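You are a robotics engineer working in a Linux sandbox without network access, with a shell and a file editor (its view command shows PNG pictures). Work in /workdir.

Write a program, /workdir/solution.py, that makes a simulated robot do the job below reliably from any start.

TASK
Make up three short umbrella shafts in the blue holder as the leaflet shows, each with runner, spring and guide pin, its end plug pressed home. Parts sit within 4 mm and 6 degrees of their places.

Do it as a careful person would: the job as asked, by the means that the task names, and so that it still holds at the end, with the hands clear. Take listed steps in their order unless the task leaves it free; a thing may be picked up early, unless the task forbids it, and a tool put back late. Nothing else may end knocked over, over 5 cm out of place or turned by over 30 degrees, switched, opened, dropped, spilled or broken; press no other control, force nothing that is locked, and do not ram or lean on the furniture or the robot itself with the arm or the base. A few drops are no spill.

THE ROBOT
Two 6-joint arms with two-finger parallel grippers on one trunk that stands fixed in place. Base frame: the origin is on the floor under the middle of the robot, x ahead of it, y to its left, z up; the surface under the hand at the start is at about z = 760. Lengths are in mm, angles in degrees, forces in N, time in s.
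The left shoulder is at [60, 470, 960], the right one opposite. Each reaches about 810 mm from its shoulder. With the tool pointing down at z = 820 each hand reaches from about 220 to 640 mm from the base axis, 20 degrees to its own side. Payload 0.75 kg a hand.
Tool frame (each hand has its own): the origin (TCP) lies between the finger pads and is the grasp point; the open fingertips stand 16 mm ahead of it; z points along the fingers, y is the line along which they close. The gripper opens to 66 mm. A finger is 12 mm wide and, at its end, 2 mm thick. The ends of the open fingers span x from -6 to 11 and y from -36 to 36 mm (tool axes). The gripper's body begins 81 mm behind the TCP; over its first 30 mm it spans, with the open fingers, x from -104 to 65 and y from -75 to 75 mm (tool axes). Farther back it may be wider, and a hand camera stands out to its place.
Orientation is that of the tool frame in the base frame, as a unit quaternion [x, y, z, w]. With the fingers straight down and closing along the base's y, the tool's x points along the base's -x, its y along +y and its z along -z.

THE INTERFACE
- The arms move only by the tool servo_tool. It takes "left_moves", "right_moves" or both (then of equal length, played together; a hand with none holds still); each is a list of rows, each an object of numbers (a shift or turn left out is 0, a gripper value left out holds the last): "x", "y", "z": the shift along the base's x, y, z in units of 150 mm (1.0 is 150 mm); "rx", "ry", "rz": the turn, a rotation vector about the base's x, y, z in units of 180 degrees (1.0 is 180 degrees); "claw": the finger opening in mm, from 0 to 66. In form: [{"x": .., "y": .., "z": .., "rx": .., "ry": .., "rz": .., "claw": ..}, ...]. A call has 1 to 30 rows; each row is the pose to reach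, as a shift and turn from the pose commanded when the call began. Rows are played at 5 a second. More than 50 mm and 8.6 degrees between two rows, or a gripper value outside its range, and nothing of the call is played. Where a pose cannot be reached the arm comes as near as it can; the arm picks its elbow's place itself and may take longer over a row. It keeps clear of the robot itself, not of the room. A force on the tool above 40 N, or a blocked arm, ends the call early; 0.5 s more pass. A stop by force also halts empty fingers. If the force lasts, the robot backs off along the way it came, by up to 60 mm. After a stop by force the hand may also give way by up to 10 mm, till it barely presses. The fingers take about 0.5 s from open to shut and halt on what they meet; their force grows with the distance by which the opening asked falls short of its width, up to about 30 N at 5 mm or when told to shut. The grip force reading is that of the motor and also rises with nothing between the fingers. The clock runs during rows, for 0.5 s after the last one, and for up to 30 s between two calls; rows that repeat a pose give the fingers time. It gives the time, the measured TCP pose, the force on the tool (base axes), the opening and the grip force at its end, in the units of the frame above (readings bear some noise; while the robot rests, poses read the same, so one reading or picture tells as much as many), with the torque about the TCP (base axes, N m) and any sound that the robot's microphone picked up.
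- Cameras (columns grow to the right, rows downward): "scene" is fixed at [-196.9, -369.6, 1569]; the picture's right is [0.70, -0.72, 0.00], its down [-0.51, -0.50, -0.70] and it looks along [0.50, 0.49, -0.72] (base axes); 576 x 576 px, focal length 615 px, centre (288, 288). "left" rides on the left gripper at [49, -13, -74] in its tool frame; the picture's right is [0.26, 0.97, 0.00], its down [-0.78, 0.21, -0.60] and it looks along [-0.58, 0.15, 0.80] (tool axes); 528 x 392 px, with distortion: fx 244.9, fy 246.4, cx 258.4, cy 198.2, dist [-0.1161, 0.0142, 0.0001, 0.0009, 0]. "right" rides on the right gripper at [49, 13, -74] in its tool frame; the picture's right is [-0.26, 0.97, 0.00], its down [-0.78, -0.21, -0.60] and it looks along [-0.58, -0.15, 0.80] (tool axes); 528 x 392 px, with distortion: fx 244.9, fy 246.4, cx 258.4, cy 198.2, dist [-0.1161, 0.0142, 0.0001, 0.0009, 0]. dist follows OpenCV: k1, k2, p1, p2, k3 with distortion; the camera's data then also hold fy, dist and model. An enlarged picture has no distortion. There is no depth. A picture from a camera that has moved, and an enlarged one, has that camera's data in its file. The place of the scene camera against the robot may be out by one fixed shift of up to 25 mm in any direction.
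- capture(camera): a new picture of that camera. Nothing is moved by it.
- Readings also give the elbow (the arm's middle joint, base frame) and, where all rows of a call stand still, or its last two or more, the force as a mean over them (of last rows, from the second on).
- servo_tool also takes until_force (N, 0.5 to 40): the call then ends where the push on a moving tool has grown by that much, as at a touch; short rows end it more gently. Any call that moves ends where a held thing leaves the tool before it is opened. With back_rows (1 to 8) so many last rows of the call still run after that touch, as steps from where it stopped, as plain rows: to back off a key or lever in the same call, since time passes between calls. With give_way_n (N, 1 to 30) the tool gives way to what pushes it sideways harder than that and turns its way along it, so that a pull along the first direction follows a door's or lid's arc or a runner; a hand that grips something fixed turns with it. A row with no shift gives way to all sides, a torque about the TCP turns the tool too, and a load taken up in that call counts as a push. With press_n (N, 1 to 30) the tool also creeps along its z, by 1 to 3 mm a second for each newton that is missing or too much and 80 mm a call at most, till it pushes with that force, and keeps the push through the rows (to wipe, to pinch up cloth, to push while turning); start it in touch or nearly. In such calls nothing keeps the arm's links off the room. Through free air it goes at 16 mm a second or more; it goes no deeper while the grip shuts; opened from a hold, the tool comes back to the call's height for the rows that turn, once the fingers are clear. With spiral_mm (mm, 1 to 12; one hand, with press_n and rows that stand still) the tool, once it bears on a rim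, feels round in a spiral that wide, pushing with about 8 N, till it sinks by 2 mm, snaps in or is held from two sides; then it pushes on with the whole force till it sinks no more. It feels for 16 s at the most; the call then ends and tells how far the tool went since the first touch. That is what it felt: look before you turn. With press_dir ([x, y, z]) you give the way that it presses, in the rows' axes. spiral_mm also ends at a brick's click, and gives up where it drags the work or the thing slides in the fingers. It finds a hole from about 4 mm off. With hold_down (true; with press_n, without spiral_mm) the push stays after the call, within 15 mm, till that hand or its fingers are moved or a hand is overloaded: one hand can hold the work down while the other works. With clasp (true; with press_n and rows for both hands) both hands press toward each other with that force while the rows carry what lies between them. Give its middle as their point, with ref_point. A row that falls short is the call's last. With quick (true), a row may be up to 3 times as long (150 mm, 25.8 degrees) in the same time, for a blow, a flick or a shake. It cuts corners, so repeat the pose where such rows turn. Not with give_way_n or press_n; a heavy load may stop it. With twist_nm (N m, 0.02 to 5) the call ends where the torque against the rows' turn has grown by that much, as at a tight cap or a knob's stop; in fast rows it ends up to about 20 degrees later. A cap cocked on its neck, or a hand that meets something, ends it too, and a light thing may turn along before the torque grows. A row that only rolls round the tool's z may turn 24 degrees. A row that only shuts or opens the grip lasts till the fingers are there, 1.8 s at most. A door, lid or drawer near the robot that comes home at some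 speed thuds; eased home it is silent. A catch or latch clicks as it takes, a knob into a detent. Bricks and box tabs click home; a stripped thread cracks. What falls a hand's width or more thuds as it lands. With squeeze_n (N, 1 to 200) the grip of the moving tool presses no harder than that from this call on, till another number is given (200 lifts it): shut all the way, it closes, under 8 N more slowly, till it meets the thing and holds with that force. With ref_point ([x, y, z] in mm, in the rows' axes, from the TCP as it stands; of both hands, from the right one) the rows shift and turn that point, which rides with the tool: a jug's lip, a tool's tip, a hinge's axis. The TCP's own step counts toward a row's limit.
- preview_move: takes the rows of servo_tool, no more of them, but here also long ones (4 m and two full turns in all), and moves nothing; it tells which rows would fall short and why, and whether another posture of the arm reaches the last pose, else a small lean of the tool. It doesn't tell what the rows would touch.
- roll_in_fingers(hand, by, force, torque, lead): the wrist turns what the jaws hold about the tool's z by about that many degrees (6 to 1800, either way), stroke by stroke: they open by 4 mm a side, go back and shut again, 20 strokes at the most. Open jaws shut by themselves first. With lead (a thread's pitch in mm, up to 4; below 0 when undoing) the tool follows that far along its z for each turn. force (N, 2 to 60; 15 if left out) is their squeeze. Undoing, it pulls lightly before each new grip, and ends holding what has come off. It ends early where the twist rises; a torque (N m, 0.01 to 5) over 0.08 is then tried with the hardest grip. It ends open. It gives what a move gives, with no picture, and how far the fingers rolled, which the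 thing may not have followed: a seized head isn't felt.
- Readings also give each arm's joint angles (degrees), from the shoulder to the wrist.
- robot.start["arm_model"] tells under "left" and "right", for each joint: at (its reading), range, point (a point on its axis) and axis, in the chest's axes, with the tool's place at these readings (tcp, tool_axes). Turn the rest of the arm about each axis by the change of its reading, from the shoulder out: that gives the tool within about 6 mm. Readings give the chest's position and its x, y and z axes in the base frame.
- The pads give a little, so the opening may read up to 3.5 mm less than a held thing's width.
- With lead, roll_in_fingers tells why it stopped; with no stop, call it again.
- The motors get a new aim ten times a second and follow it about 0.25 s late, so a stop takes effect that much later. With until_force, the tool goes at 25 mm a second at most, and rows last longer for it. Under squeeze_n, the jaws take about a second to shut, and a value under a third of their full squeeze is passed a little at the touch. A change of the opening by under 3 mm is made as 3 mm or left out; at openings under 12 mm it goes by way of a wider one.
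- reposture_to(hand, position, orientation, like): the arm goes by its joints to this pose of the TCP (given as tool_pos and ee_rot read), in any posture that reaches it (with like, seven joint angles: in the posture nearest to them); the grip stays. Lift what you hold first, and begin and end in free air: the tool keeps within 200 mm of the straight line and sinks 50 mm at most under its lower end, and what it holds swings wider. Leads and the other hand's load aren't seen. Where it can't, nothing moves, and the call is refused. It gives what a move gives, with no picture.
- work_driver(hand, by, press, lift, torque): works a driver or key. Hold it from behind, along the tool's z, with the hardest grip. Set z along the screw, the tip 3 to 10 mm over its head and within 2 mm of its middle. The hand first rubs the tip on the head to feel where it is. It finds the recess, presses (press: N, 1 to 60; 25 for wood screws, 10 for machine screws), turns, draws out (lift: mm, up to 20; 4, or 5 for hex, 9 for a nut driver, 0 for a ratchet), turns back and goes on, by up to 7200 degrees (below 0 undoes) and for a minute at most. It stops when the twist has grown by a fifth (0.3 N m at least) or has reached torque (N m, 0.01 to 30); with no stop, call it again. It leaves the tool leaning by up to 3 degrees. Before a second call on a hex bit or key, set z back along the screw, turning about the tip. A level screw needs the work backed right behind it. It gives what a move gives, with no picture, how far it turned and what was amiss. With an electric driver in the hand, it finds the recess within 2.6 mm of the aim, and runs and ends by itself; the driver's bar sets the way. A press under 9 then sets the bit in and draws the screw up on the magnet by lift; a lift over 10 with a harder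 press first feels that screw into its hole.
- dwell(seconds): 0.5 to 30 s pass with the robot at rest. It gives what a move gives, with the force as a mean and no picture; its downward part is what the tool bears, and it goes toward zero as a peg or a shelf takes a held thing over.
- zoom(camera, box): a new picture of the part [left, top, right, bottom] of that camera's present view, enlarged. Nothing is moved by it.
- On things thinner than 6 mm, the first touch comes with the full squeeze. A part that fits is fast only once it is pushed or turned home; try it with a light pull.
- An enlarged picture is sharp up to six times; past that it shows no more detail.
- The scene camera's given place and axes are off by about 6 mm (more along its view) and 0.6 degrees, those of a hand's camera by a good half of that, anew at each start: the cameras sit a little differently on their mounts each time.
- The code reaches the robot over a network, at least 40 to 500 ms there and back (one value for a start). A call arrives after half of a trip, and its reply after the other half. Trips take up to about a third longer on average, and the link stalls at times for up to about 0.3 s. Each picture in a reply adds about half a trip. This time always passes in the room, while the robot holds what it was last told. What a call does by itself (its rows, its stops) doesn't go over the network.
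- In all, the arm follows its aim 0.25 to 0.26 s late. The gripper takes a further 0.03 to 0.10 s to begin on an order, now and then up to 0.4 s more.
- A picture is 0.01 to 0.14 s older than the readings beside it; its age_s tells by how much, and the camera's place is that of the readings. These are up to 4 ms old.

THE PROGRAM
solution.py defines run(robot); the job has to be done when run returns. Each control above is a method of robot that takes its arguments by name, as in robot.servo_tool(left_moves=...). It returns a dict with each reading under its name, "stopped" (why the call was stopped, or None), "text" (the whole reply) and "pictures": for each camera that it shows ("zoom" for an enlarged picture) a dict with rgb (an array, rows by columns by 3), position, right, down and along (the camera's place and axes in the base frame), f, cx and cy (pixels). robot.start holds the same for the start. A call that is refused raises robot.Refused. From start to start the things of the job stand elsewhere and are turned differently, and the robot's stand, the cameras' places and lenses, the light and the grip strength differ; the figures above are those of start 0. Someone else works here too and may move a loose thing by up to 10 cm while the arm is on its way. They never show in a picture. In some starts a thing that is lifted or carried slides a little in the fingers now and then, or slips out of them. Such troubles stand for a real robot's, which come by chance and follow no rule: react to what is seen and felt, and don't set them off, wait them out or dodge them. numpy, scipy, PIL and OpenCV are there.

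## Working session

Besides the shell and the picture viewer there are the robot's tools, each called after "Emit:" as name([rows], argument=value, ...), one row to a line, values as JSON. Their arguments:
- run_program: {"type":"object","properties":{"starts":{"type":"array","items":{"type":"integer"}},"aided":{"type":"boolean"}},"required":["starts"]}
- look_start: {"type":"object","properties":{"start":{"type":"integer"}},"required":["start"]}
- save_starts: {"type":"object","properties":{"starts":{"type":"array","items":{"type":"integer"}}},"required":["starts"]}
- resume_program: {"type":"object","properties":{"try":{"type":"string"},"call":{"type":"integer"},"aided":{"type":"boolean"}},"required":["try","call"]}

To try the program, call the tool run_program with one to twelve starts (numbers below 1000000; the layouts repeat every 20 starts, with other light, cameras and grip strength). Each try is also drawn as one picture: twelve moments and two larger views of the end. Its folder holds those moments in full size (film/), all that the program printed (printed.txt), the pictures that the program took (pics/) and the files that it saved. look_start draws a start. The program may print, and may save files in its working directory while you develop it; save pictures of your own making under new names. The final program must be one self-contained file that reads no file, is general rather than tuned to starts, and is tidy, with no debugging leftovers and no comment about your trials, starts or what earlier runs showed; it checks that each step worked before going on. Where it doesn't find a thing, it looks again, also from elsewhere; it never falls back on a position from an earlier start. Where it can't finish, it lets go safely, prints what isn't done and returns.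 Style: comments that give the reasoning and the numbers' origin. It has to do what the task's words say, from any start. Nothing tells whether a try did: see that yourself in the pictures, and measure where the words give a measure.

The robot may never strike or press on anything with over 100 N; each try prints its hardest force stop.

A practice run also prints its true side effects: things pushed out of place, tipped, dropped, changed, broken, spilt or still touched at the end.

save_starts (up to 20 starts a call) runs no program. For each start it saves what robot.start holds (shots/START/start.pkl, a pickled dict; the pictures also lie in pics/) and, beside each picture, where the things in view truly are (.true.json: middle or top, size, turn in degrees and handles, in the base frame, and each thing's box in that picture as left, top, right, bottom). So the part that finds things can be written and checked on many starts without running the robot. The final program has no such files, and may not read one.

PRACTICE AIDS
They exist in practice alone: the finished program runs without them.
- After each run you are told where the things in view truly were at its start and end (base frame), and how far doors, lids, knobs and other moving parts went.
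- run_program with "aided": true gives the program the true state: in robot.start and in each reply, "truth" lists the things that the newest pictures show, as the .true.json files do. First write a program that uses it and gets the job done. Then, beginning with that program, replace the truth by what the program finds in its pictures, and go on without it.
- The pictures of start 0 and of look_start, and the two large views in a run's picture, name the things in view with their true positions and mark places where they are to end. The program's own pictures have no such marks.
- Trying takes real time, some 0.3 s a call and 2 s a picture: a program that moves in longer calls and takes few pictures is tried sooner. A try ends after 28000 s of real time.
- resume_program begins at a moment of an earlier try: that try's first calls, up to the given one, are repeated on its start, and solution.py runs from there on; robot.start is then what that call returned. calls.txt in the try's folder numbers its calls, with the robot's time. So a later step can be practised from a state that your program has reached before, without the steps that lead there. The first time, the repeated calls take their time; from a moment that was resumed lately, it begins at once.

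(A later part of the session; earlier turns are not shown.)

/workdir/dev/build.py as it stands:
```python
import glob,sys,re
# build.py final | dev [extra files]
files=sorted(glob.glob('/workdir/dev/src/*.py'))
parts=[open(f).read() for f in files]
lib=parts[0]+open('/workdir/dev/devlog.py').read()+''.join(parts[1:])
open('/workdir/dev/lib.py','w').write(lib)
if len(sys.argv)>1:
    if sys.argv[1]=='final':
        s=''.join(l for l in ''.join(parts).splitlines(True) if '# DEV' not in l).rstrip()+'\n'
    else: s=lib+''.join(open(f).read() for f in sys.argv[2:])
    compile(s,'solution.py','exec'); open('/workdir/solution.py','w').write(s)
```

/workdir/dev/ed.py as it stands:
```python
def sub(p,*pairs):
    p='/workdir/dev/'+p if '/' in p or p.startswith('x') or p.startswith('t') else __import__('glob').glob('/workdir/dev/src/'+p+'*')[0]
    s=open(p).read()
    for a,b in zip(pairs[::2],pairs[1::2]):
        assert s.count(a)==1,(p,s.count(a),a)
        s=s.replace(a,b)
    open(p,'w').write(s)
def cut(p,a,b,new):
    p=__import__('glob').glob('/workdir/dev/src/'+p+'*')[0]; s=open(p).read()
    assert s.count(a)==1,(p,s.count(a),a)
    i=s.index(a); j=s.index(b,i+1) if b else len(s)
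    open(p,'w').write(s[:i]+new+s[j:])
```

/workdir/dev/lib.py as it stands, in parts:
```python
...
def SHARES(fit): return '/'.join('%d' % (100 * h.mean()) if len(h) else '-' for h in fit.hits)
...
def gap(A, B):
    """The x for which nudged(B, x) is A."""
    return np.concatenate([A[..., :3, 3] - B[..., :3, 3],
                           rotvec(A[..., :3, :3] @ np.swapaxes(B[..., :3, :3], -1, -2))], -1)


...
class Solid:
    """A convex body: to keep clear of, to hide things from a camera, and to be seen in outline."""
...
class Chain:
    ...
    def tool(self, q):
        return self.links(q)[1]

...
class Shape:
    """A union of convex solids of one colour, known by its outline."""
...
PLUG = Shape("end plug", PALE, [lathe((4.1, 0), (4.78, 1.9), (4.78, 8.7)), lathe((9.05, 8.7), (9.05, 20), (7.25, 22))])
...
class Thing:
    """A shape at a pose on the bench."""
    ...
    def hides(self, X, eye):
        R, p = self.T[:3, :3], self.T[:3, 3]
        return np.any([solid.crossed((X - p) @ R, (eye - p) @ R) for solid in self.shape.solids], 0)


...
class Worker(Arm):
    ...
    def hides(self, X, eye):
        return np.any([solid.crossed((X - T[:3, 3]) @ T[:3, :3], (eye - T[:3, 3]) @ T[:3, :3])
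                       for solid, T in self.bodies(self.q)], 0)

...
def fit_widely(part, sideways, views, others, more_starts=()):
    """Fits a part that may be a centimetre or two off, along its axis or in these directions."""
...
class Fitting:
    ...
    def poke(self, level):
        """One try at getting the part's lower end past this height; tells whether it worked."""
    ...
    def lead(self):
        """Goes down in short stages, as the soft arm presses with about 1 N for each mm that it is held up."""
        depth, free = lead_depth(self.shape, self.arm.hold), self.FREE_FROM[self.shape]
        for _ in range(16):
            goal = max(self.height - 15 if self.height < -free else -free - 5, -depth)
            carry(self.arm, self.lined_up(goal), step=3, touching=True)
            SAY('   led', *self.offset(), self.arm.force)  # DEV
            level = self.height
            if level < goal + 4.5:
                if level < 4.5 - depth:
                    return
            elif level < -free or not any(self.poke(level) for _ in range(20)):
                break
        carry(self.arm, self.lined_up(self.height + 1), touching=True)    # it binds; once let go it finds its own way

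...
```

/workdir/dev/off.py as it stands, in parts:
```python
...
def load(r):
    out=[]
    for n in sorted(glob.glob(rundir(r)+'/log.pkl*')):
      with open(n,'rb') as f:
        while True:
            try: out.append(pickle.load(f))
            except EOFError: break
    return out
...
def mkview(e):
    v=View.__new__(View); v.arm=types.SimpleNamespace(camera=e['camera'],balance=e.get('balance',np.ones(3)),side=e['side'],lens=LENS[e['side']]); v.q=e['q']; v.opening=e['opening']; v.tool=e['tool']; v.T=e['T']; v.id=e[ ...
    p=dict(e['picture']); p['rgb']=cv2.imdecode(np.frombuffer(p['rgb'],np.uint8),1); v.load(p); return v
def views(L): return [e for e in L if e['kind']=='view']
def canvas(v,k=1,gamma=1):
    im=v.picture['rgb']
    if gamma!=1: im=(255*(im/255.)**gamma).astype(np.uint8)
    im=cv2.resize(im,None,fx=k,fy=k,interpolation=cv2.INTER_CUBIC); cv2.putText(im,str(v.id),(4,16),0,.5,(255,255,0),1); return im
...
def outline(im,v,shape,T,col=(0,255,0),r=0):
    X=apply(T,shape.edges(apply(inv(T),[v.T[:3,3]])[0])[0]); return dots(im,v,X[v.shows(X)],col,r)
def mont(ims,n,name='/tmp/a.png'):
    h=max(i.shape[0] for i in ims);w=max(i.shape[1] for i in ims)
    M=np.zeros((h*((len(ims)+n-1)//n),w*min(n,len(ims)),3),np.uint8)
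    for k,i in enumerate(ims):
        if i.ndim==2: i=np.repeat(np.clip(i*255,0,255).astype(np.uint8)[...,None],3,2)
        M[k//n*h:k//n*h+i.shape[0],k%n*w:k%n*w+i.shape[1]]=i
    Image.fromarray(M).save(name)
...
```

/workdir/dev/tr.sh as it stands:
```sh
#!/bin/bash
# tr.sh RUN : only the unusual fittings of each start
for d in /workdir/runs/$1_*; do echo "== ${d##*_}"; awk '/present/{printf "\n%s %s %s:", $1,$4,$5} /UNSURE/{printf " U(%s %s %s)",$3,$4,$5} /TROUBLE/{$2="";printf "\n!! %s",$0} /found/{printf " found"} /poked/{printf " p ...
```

```bash
cd /workdir/dev; for r in 019 020 021 022 023 027 028 030; do ./tr.sh $r 2>/dev/null | grep -E '^[0-9]+ runner' | grep -E ' l.* p' | cut -c1-260; done; python3 - <<'E'
from off import *
L=load('30_95'); V={e['id']:e for e in views(L)}; G=pickle.load(open('/tmp/c_030_95.pkl','rb'))[0]
e=[e for e in L if e['kind']=='fit' and e['what']=='held' and e['views'][0]==288][0]; ims=[]; vs=[]
for i,c in zip(e['views'],e['cams']):
    ve=V[i]; ve['balance']=np.array([1.03,1,.97])/G[ve['side']]; v=mkview(ve); v.T=c; vs.append(v)
O=[Thing(Shape('o',None,[Solid(c)],60),T) for o,sd in zip(e['others'],e['sides']) for c,T in o if sd is None]
for o,sd in zip(e['others'],e['sides']):
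    if sd:
        th=[Thing(Shape('o',None,[Solid(c)],60),T) for c,T in o]; ar=[v.arm for v in vs if v.arm.side==sd][0]
        ar.hides=lambda X,eye,th=th: np.any([t.hides(X,eye) for t in th],0); O.append(ar)
f=fit_widely(Thing(PLUG,e['before']),[np.cross(vs[0].tool[:3,1],e['before'][:3,2])],vs,O); print(SHARES(f),gap(f.T,e['before']))
for v in vs:
    im=canvas(v,1.5); outline(im,v,PLUG,e['T'],(255,0,0),1); outline(im,v,PLUG,f.T,(0,255,0),1); ims.append(im)
mont(ims,2)
E
```

```text
328 runner 1: p-4.4 l-23.8 p-24.1 p-28.8 l-45.1 l-62.2 l-78.7 l-93.8 l-99.9 R0.67@-101.8
328 runner 0: p-8.1 l-24.0 p-24.0 p-28.3 l-46.4 l-65.4 l-83.2 l-99.6 R0.72@-101.2
412 runner 1: p-6.4 l-24.1 p-23.8 p-24.3 p-24.5 p-22.2 p-22.3 p-29.9 l-44.7 l-44.9 R0.74@-102.5
536 runner 2: p-6.8 l-23.6 p-29.0 l-44.0 l-58.9 l-73.7 l-90.5 l-101.4 R0.80@-102.3
365 runner 0: p-5.3 l-24.1 p-22.9 p-27.2 l-42.9 l-51.7 R0.77@-101.8
332 runner 0: p-4.0 l-26.5 p-33.6 l-49.3 l-62.7 l-77.8 l-93.1 l-101.5 R0.65@-101.9
314 runner 2: p-7.3 l-23.6 p-29.0 l-45.6 l-60.7 l-75.2 l-91.1 l-101.1 R0.68@-101.8
219 runner 0: p-7.1 l-23.4 p-27.0 l-43.0 l-59.3 l-72.6 l-86.6 l-101.2 R0.63@-102.1
277 runner 1: p-6.4 l-23.4 p-23.8 p-23.9 p-23.9 p-23.4 p-23.8 p-23.8 p-24.2 p-24.0 p-19.8 p-20.1 p-20.6 p-24.3 p-24.4 p-20.3 p-21.2 p-22.0 p-21.8 p-22.0 p-22.7 p-22.9 R0.81@-102.4
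204 runner 0: p-4.9 l-23.5 p-25.9 p-23.5 p-24.1 p-24.0 p-23.9 p-24.3 p-24.1 p-24.5 p-24.2 p-24.2 p-24.8 p-19.5 p-20.2 p-20.2 p-25.5 p-25.5 p-25.3 p-30.6 l-46.5 l-60.0 l-76.0 l-91.4 l-101.3 R0.65@-101.9
540 runner 2: p-5.3 l-23.4 p-30.5 l-44.7 l-58.4 l-72.1 l-87.5 l-100.3 R0.79@-101.9
349 runner 0: p-5.4 l-23.6 p-28.7 l-43.4 l-58.6 l-76.0 l-94.8 l-101.3 R0.65@-101.4
399 runner 1: p-4.3 l-22.1 p-22.5 p-22.6 p-27.0 l-30.3 l-47.2 l-64.3 l-79.3 l-85.5 R0.75@-102.0
307 runner 0: p-6.2 l-23.4 p-28.6 l-44.2 l-58.9 l-75.6 l-90.4 l-101.3 R0.68@-102.0
423 runner 2: shift 3.3 p-6.3 l-23.8 p-26.9 l-31.7 l-45.7 l-57.1 l-72.4 l-84.4 l-98.7 R0.65@-101.8
361 runner 2: p-4.8 l-24.3 p-24.5 p-24.6 p-24.5 p-22.3 p-24.4 p-24.4 p-24.5 p-26.1 p-26.2 p-26.3 p-26.3 p-26.1 p-26.4 p-29.2 l-45.4 l-61.8 l-77.8 l-91.4 l-100.9 R0.71@-101.9
311 runner 2: p-4.8 l-23.5 p-23.8 p-28.4 l-42.1 l-56.7 l-71.9 l-87.8 l-101.3 R0.79@-101.9
321 runner 0: p-8.4 l-23.3 p-23.5 p-28.2 l-44.4 l-61.2 l-78.1 l-94.1 l-101.4 R0.71@-102.0
372 runner 1: p-5.3 l-23.4 p-23.6 p-24.0 p-30.6 l-45.4 l-60.5 l-75.6 l-89.3 l-100.4 R0.71@-101.5
269 runner 0: p-3.9 l-23.3 p-18.9 p-28.9 l-44.0 l-60.7 l-73.8 l-89.3 l-101.1 R0.65@-101.8
365 runner 2: p-5.5 l-23.2 p-28.8 l-44.2 l-58.4 l-74.9 l-90.3 l-99.9 R0.67@-100.6
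356 runner 2: p-6.7 l-23.6 p-23.3 p-23.7 p-23.8 p-23.9 p-24.0 p-30.7 l-30.9 R0.67@-102.0
264 runner 1: p-7.5 l-23.6 p-28.0 l-45.6 l-62.0 l-76.2 l-93.8 l-101.5 R0.73@-101.5
228 runner 0: p-6.4 l-23.2 p-28.2 l-42.4 l-56.6 l-72.7 l-87.8 l-100.0 R0.73@-101.3
332 runner 2: p-5.0 l-23.7 p-24.1 p-24.5 p-24.4 p-27.8 l-42.8 l-57.8 l-72.1 l-86.3 l-100.8 R0.74@-101.6
368 runner 2: p-4.0 l-24.1 p-24.1 p-24.4 p-29.7 l-30.4 R0.79@-102.0
310 runner 2: p-4.8 l-24.4 p-23.8 p-24.4 p-24.4 p-24.6 p-25.0 p-21.5 p-29.2 l-43.9 l-57.0 l-71.2 l-86.0 l-100.3 R0.63@-101.6
330 runner 0: p-5.6 l-23.2 p-29.0 l-41.3 l-55.2 l-69.3 l-86.1 l-98.8 R0.70@-101.9
410 runner 2: p-4.0 l-23.9 p-23.9 p-31.1 l-46.0 l-60.2 l-74.5 l-89.9 l-101.4 R0.83@-102.0
256 runner 0: p-5.3 l-15.8 p-19.8 l-28.5 l-29.1 R0.69@-101.9
327 runner 1: p-6.7 l-18.2 p-18.4 p-18.3 p-18.9 p-18.7 p-18.7 p-18.7 p-18.6 p-18.9 p-18.8 p-18.8 p-18.7 p-18.9 p-19.0 p-19.1 p-18.0 p-16.5 p-18.1 p-16.5 p-24.0 p-20.4 R0.84@-102.6
371 runner 2: p-5.0 l-24.7 p-30.5 l-46.7 l-62.8 l-77.9 l-93.0 l-102.5 R0.68@-101.8
349 runner 1: p-3.6 l-23.8 p-28.2 l-42.6 l-57.0 l-71.4 l-86.4 l-101.6 R0.73@-102.0
398 runner 2: p-4.0 l-23.6 p-30.2 l-47.6 l-62.8 l-80.2 l-95.8 l-101.3 R0.73@-101.5
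214 runner 0: p-1.0 p-4.7 l-23.2 p-28.9 l-45.4 l-61.0 l-76.9 l-92.6 l-101.5 R0.58@-101.5
267 runner 1: p-3.8 l-24.0 p-26.7 l-30.6 l-45.4 l-60.6 l-75.7 l-91.1 l-100.7 R0.73@-101.6
310 runner 2: p-6.0 l-22.8 p-22.9 p-27.7 l-44.0 l-58.1 l-74.1 l-88.9 l-100.6 R0.67@-101.3
318 runner 1: p-6.9 l-23.3 p-26.7 l-32.8 l-48.0 l-64.1 l-80.1 l-95.5 l-101.1 R0.65@-102.0
373 runner 2: p-5.2 l-23.2 p-31.1 l-48.1 l-64.0 l-79.8 l-92.4 l-101.2 R0.77@-101.3 found found found
204 runner 0: p-4.1 l-23.2 p-30.1 l-43.9 l-59.2 l-72.7 l-87.8 l-101.4 R0.71@-101.8
215 runner 0: p-5.5 l-23.5 p-23.7 p-28.2 l-41.9 l-57.2 l-71.1 l-87.2 l-101.7 R0.63@-102.0
237 runner 0: p-3.4 l-23.5 p-23.6 p-28.4 l-45.7 l-59.6 l-73.4 l-88.0 l-101.4 R0.61@-101.9
64/78 [-0.74  1.34 -0.57 -0.01 -0.01  0.01]
```

View /tmp/a.png

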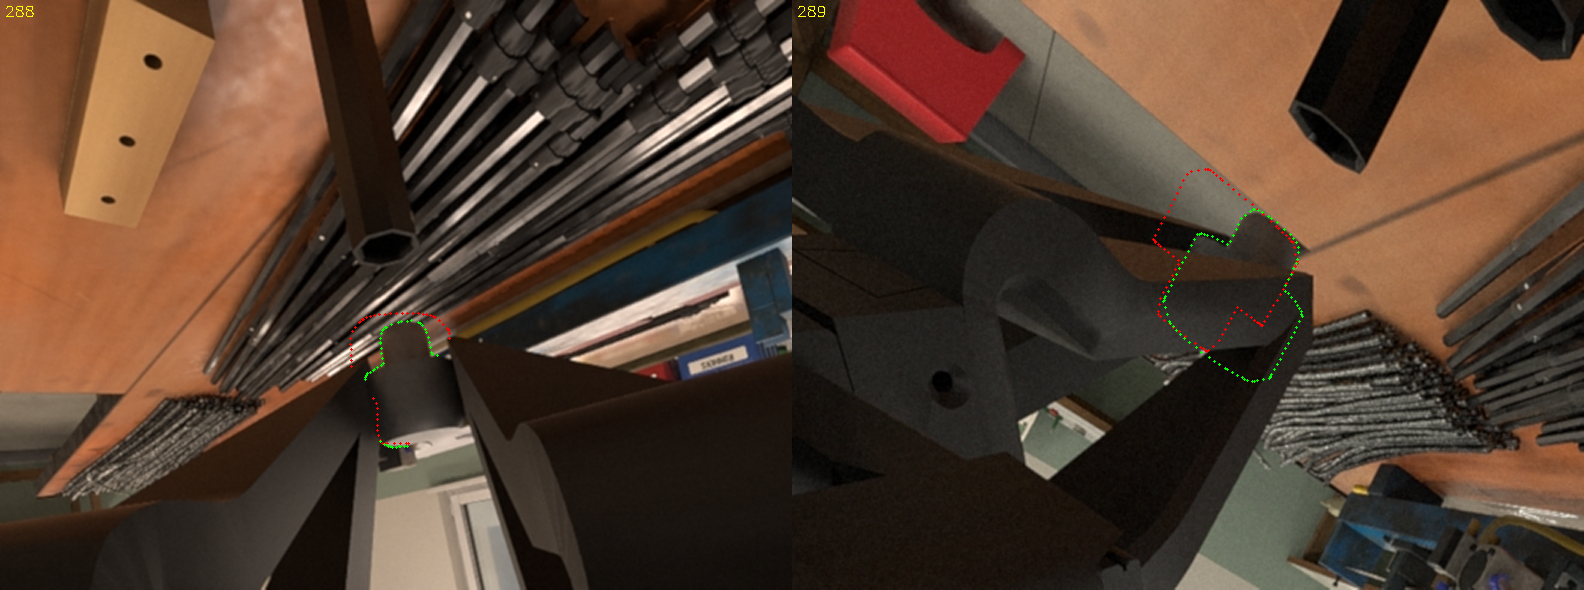

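```bash
cd /workdir/dev; for r in 019 020 021 022 023 027 028 030; do ./tr.sh $r 2>/dev/null | grep -vE '^[0-9]+ runner' | grep -E ' l.* p' | cut -c1-260; done; grep -h -B3 -A6 UNSURE /workdir/runs/030_start83/say.txt | cut -c1-140 | head -60
```

```text
688 guide pin: p-6.6 l-17.5 p-22.5 l-36.6 R0.31@-46.4
150 shaft 1: p-4.8 l-13.7 l-25.7 R0.79@-24.9 p-25.4 l-25.5 R0.79@-25.0
195 shaft 2: p-5.7 l-17.2 l-26.7 R0.73@-24.9 p-24.7 l-24.7 l-24.8 l-24.8 l-24.8 l-24.8 l-24.8 l-24.5 l-24.8 l-24.8 l-24.8 l-24.9 l-24.9 l-24.9 l-24.9 l-24.8 l-24.8 R0.68@-25.2
219 shaft 1: p-3.2 l-14.9 l-26.5 R0.60@-24.7 p-24.0 l-24.7 l-24.7 l-24.7 l-24.7 l-24.8 l-24.7 l-24.8 l-24.8 l-24.8 l-24.8 l-24.7 l-24.8 l-25.0 l-25.0 l-24.8 l-24.9 R0.61@-25.0
486 guide pin: p-3.9 l-18.1 p-24.2 l-38.1 R0.26@-45.3
750 guide pin: p-4.0 l-18.1 p-23.8 l-33.7 R0.21@-45.3
801 guide pin: p-4.1 l-17.8 p-23.2 l-37.1 R0.18@-45.4
588 spring 2: p-3.7 l-19.8 p-20.9 p-25.6 l-40.3 l-50.0 R0.18@-102.6
674 guide pin: p-5.2 l-16.9 p-22.6 l-35.3 R0.31@-46.0
493 guide pin: p-6.7 l-16.6 p-23.2 l-35.9 R0.29@-44.4
161 shaft 0: p-3.4 l-8.7 p-12.3 l-27.8 R0.67@-27.5
656 guide pin: p-3.3 l-28.2 l-33.8 R0.89@-44.0 p-47.3 l-45.3 R0.32@-47.6
702 guide pin: p-7.0 l-27.6 l-33.5 R0.94@-44.2 p-46.2 l-45.0 R0.18@-45.0
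158 shaft 0: p-3.1 l-5.8 p-9.6 p-10.1 p-8.6 p-9.7 p-11.5 p-8.8 p-1.0 p-8.3 p-2.8 p-1.9 p-3.1 p-3.9 p-2.8 p-18.1 p-5.6 p-6.9 p-6.9 p-9.0 l-14.7 l-32.2 R0.20@-31.5 R0.15@-24.7
442 spring 1: p-6.2 l-19.8 p-25.9 l-40.8 l-56.8 l-64.7 R0.12@-104.8
556 guide pin: p-2.5 p-4.2 l-16.9 p-16.9 p-16.9 p-19.5 l-22.6 l-36.2 R0.91@-44.1 p-45.2 l-45.3 R0.20@-44.5
566 guide pin: p-5.6 l-16.6 p-21.8 l-28.2 l-37.4 R0.31@-45.8
579 guide pin: p-9.3 l-17.8 p-24.7 l-34.1 R0.04@-46.0
630 guide pin: p-6.7 l-17.7 p-22.4 l-35.4 R0.25@-45.9
!! 764  TROUBLE the left arm was stopped with the end plug
550 guide pin: p-6.2 l-16.9 p-21.7 l-27.1 l-39.6 R0.96@-43.8 p-44.3 l-43.7 R0.15@-44.7
611 guide pin: p-4.5 l-17.6 p-23.0 l-37.2 R0.08@-45.0
520 guide pin: p-4.7 l-18.0 p-23.4 l-36.3 R0.14@-46.3
560 guide pin: p-5.1 l-18.3 p-21.5 l-28.7 l-37.4 R0.21@-46.1
586 guide pin: p-2.9 l-17.7 p-23.9 l-36.7 R0.20@-44.6
536 guide pin: p-5.5 l-17.7 p-20.2 l-26.5 l-35.4 R0.20@-46.7
602 guide pin: p-6.1 l-17.8 p-22.3 l-34.4 R0.22@-45.0
490 guide pin: p-4.7 l-17.5 p-22.2 l-37.3 R0.23@-46.6
560 guide pin: p-6.6 l-17.5 p-17.8 p-24.6 l-37.8 R0.21@-43.7
835 guide pin: p-1.7 p-5.5 l-26.7 l-35.3 R0.93@-44.0 p-46.6 l-44.2 R0.14@-45.5
385 spring 1: p-7.0 l-15.9 p-23.5 l-24.3 R0.24@-104.4
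471 guide pin: p-5.8 l-17.7 p-20.4 l-25.3 l-34.7 R0.31@-46.5
555 guide pin: p-2.8 l-18.3 p-21.9 l-25.9 l-34.1 R0.19@-46.2
533 guide pin: p-4.8 l-16.9 p-20.7 l-24.8 l-33.5 R0.27@-45.8
629 1476s    v183 68/66 47/78 moved [-0.2,1.0,-0.0] [0.5,-1.1] mouth [0.0,0.2] off [-0.2,1.8] 5.3
634 1481s    settled [0.3,0.4] 2.5 aim [0.0,0.0]
635 1483s    poked [-0.2,-0.2] -6.1
637 1485s    v185 72/79 51/100 UNSURE
639 1487s    v187 70/77 52/100 UNSURE
646 1496s    settled [0.4,0.0] 3.4 aim [0.2,0.2]
647 1497s    poked [0.7,0.6] -7.0
649 1499s    v189 91/80 79/90 UNSURE
651 1502s    v191 90/78 55/88 UNSURE
662 1515s    settled [0.0,-0.7] 3.3 aim [-0.3,-0.2]
663 1517s    poked [-1.5,0.6] -6.6
665 1519s    v193 90/79 79/100 UNSURE
667 1521s    v195 77/78 43/100 moved [-1.8,-5.3,-1.4] [-4.9,0.3] mouth [-1.3,-0.2] off [-2.6,-3.7] -8.0
682 1538s    settled [0.6,0.3] 3.2 aim [0.2,0.2]
683 1539s    poked [1.8,0.1] -1.1
685 1541s    v197 77/69 28/85 moved [0.4,0.3,0.2] [0.1,0.4] mouth [1.1,-0.0] off [1.1,0.5] -0.9
700 1557s    settled [1.0,0.2] 3.5 aim [0.4,0.1]
701 1558s    poked [2.4,0.3] -1.1
--
705 1563s    v201 72/74 60/89 moved [0.1,3.1,0.5] [4.5,-2.7] mouth [0.0,0.1] off [3.5,4.2] 0.8
711 1570s    settled [0.2,0.1] 4.8 aim [-0.1,0.0]
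712 1572s    poked [-0.2,-0.3] -5.0
714 1574s    v203 67/78 66/100 UNSURE
716 1576s    v205 68/80 66/100 moved [0.1,0.3,-0.0] [0.1,0.6] mouth [-0.3,-0.3] off [0.4,0.2] -5.1
717 1579s    push 5 [-0.4,0.4] -7.3 [3.1,4.4,1.4] 16.2 
718 1582s    push 10 [0.2,-0.2] -7.3 [-3.0,-6.5,2.8] 16.2 
719 1584s    push 15 [0.7,-0.7] -7.5 [1.9,4.3,10.3] 16.2 
720 1586s    push 20 [0.1,-0.0] -8.6 [-0.2,2.2,12.7] 16.2 snap
721 1589s    push 25 [0.6,0.4] -8.7 [1.5,3.4,17.4] 16.2 snap
726 1596s    rest v207 98/99 0.99 90.3 -8.4
732 1617s present end plug 1 [-154.5,107.6,9.6] [0.6,0.8,-0.0] 0.7 left
743 1646s    v212 84/76 91/88 moved [-1.2,0.8,0.1] [0.3,-1.1] mouth [0.4,0.2] off [-1.3,1.6] 17.1
746 1650s    v214 86/74 56/23 UNSURE
749 1654s    v216 81/75 76/84 moved [0.3,-0.3,0.1] [-0.4,1.0] mouth [0.0,-0.3] off [-0.5,-0.1] 17.0
761 1669s    settled [0.5,0.1] 4.2 aim [0.0,0.0]
762 1670s    poked [0.0,-0.1] -4.1
764 1673s    v218 77/93 63/81 moved [0.2,-0.2,-0.0] [-1.0,-0.7] mouth [0.3,0.3] off [-0.3,-0.4] -4.2
765 1676s    push 5 [-0.4,1.5] -7.4 [-4.0,9.5,-1.5] 16.2 
766 1680s    push 10 [-0.5,0.3] -7.7 [-0.6,4.6,4.9] 16.2 
```

```bash
cd /workdir/dev; python3 - <<'E'
from ed import *
sub('60','any(self.poke(level) for _ in range(20))','any(self.poke(level) for _ in range(8))')
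E
python3 build.py dev; rm -f /tmp/p_*.pkl; df -h /workdir /tmp | cat; du -sh /workdir/runs
```

```text
Filesystem      Size  Used Avail Use% Mounted on
/dev/vda        252G  6.8G   75G   9% /
/dev/vda        252G  6.8G   75G   9% /
4.8G	/workdir/runs
```

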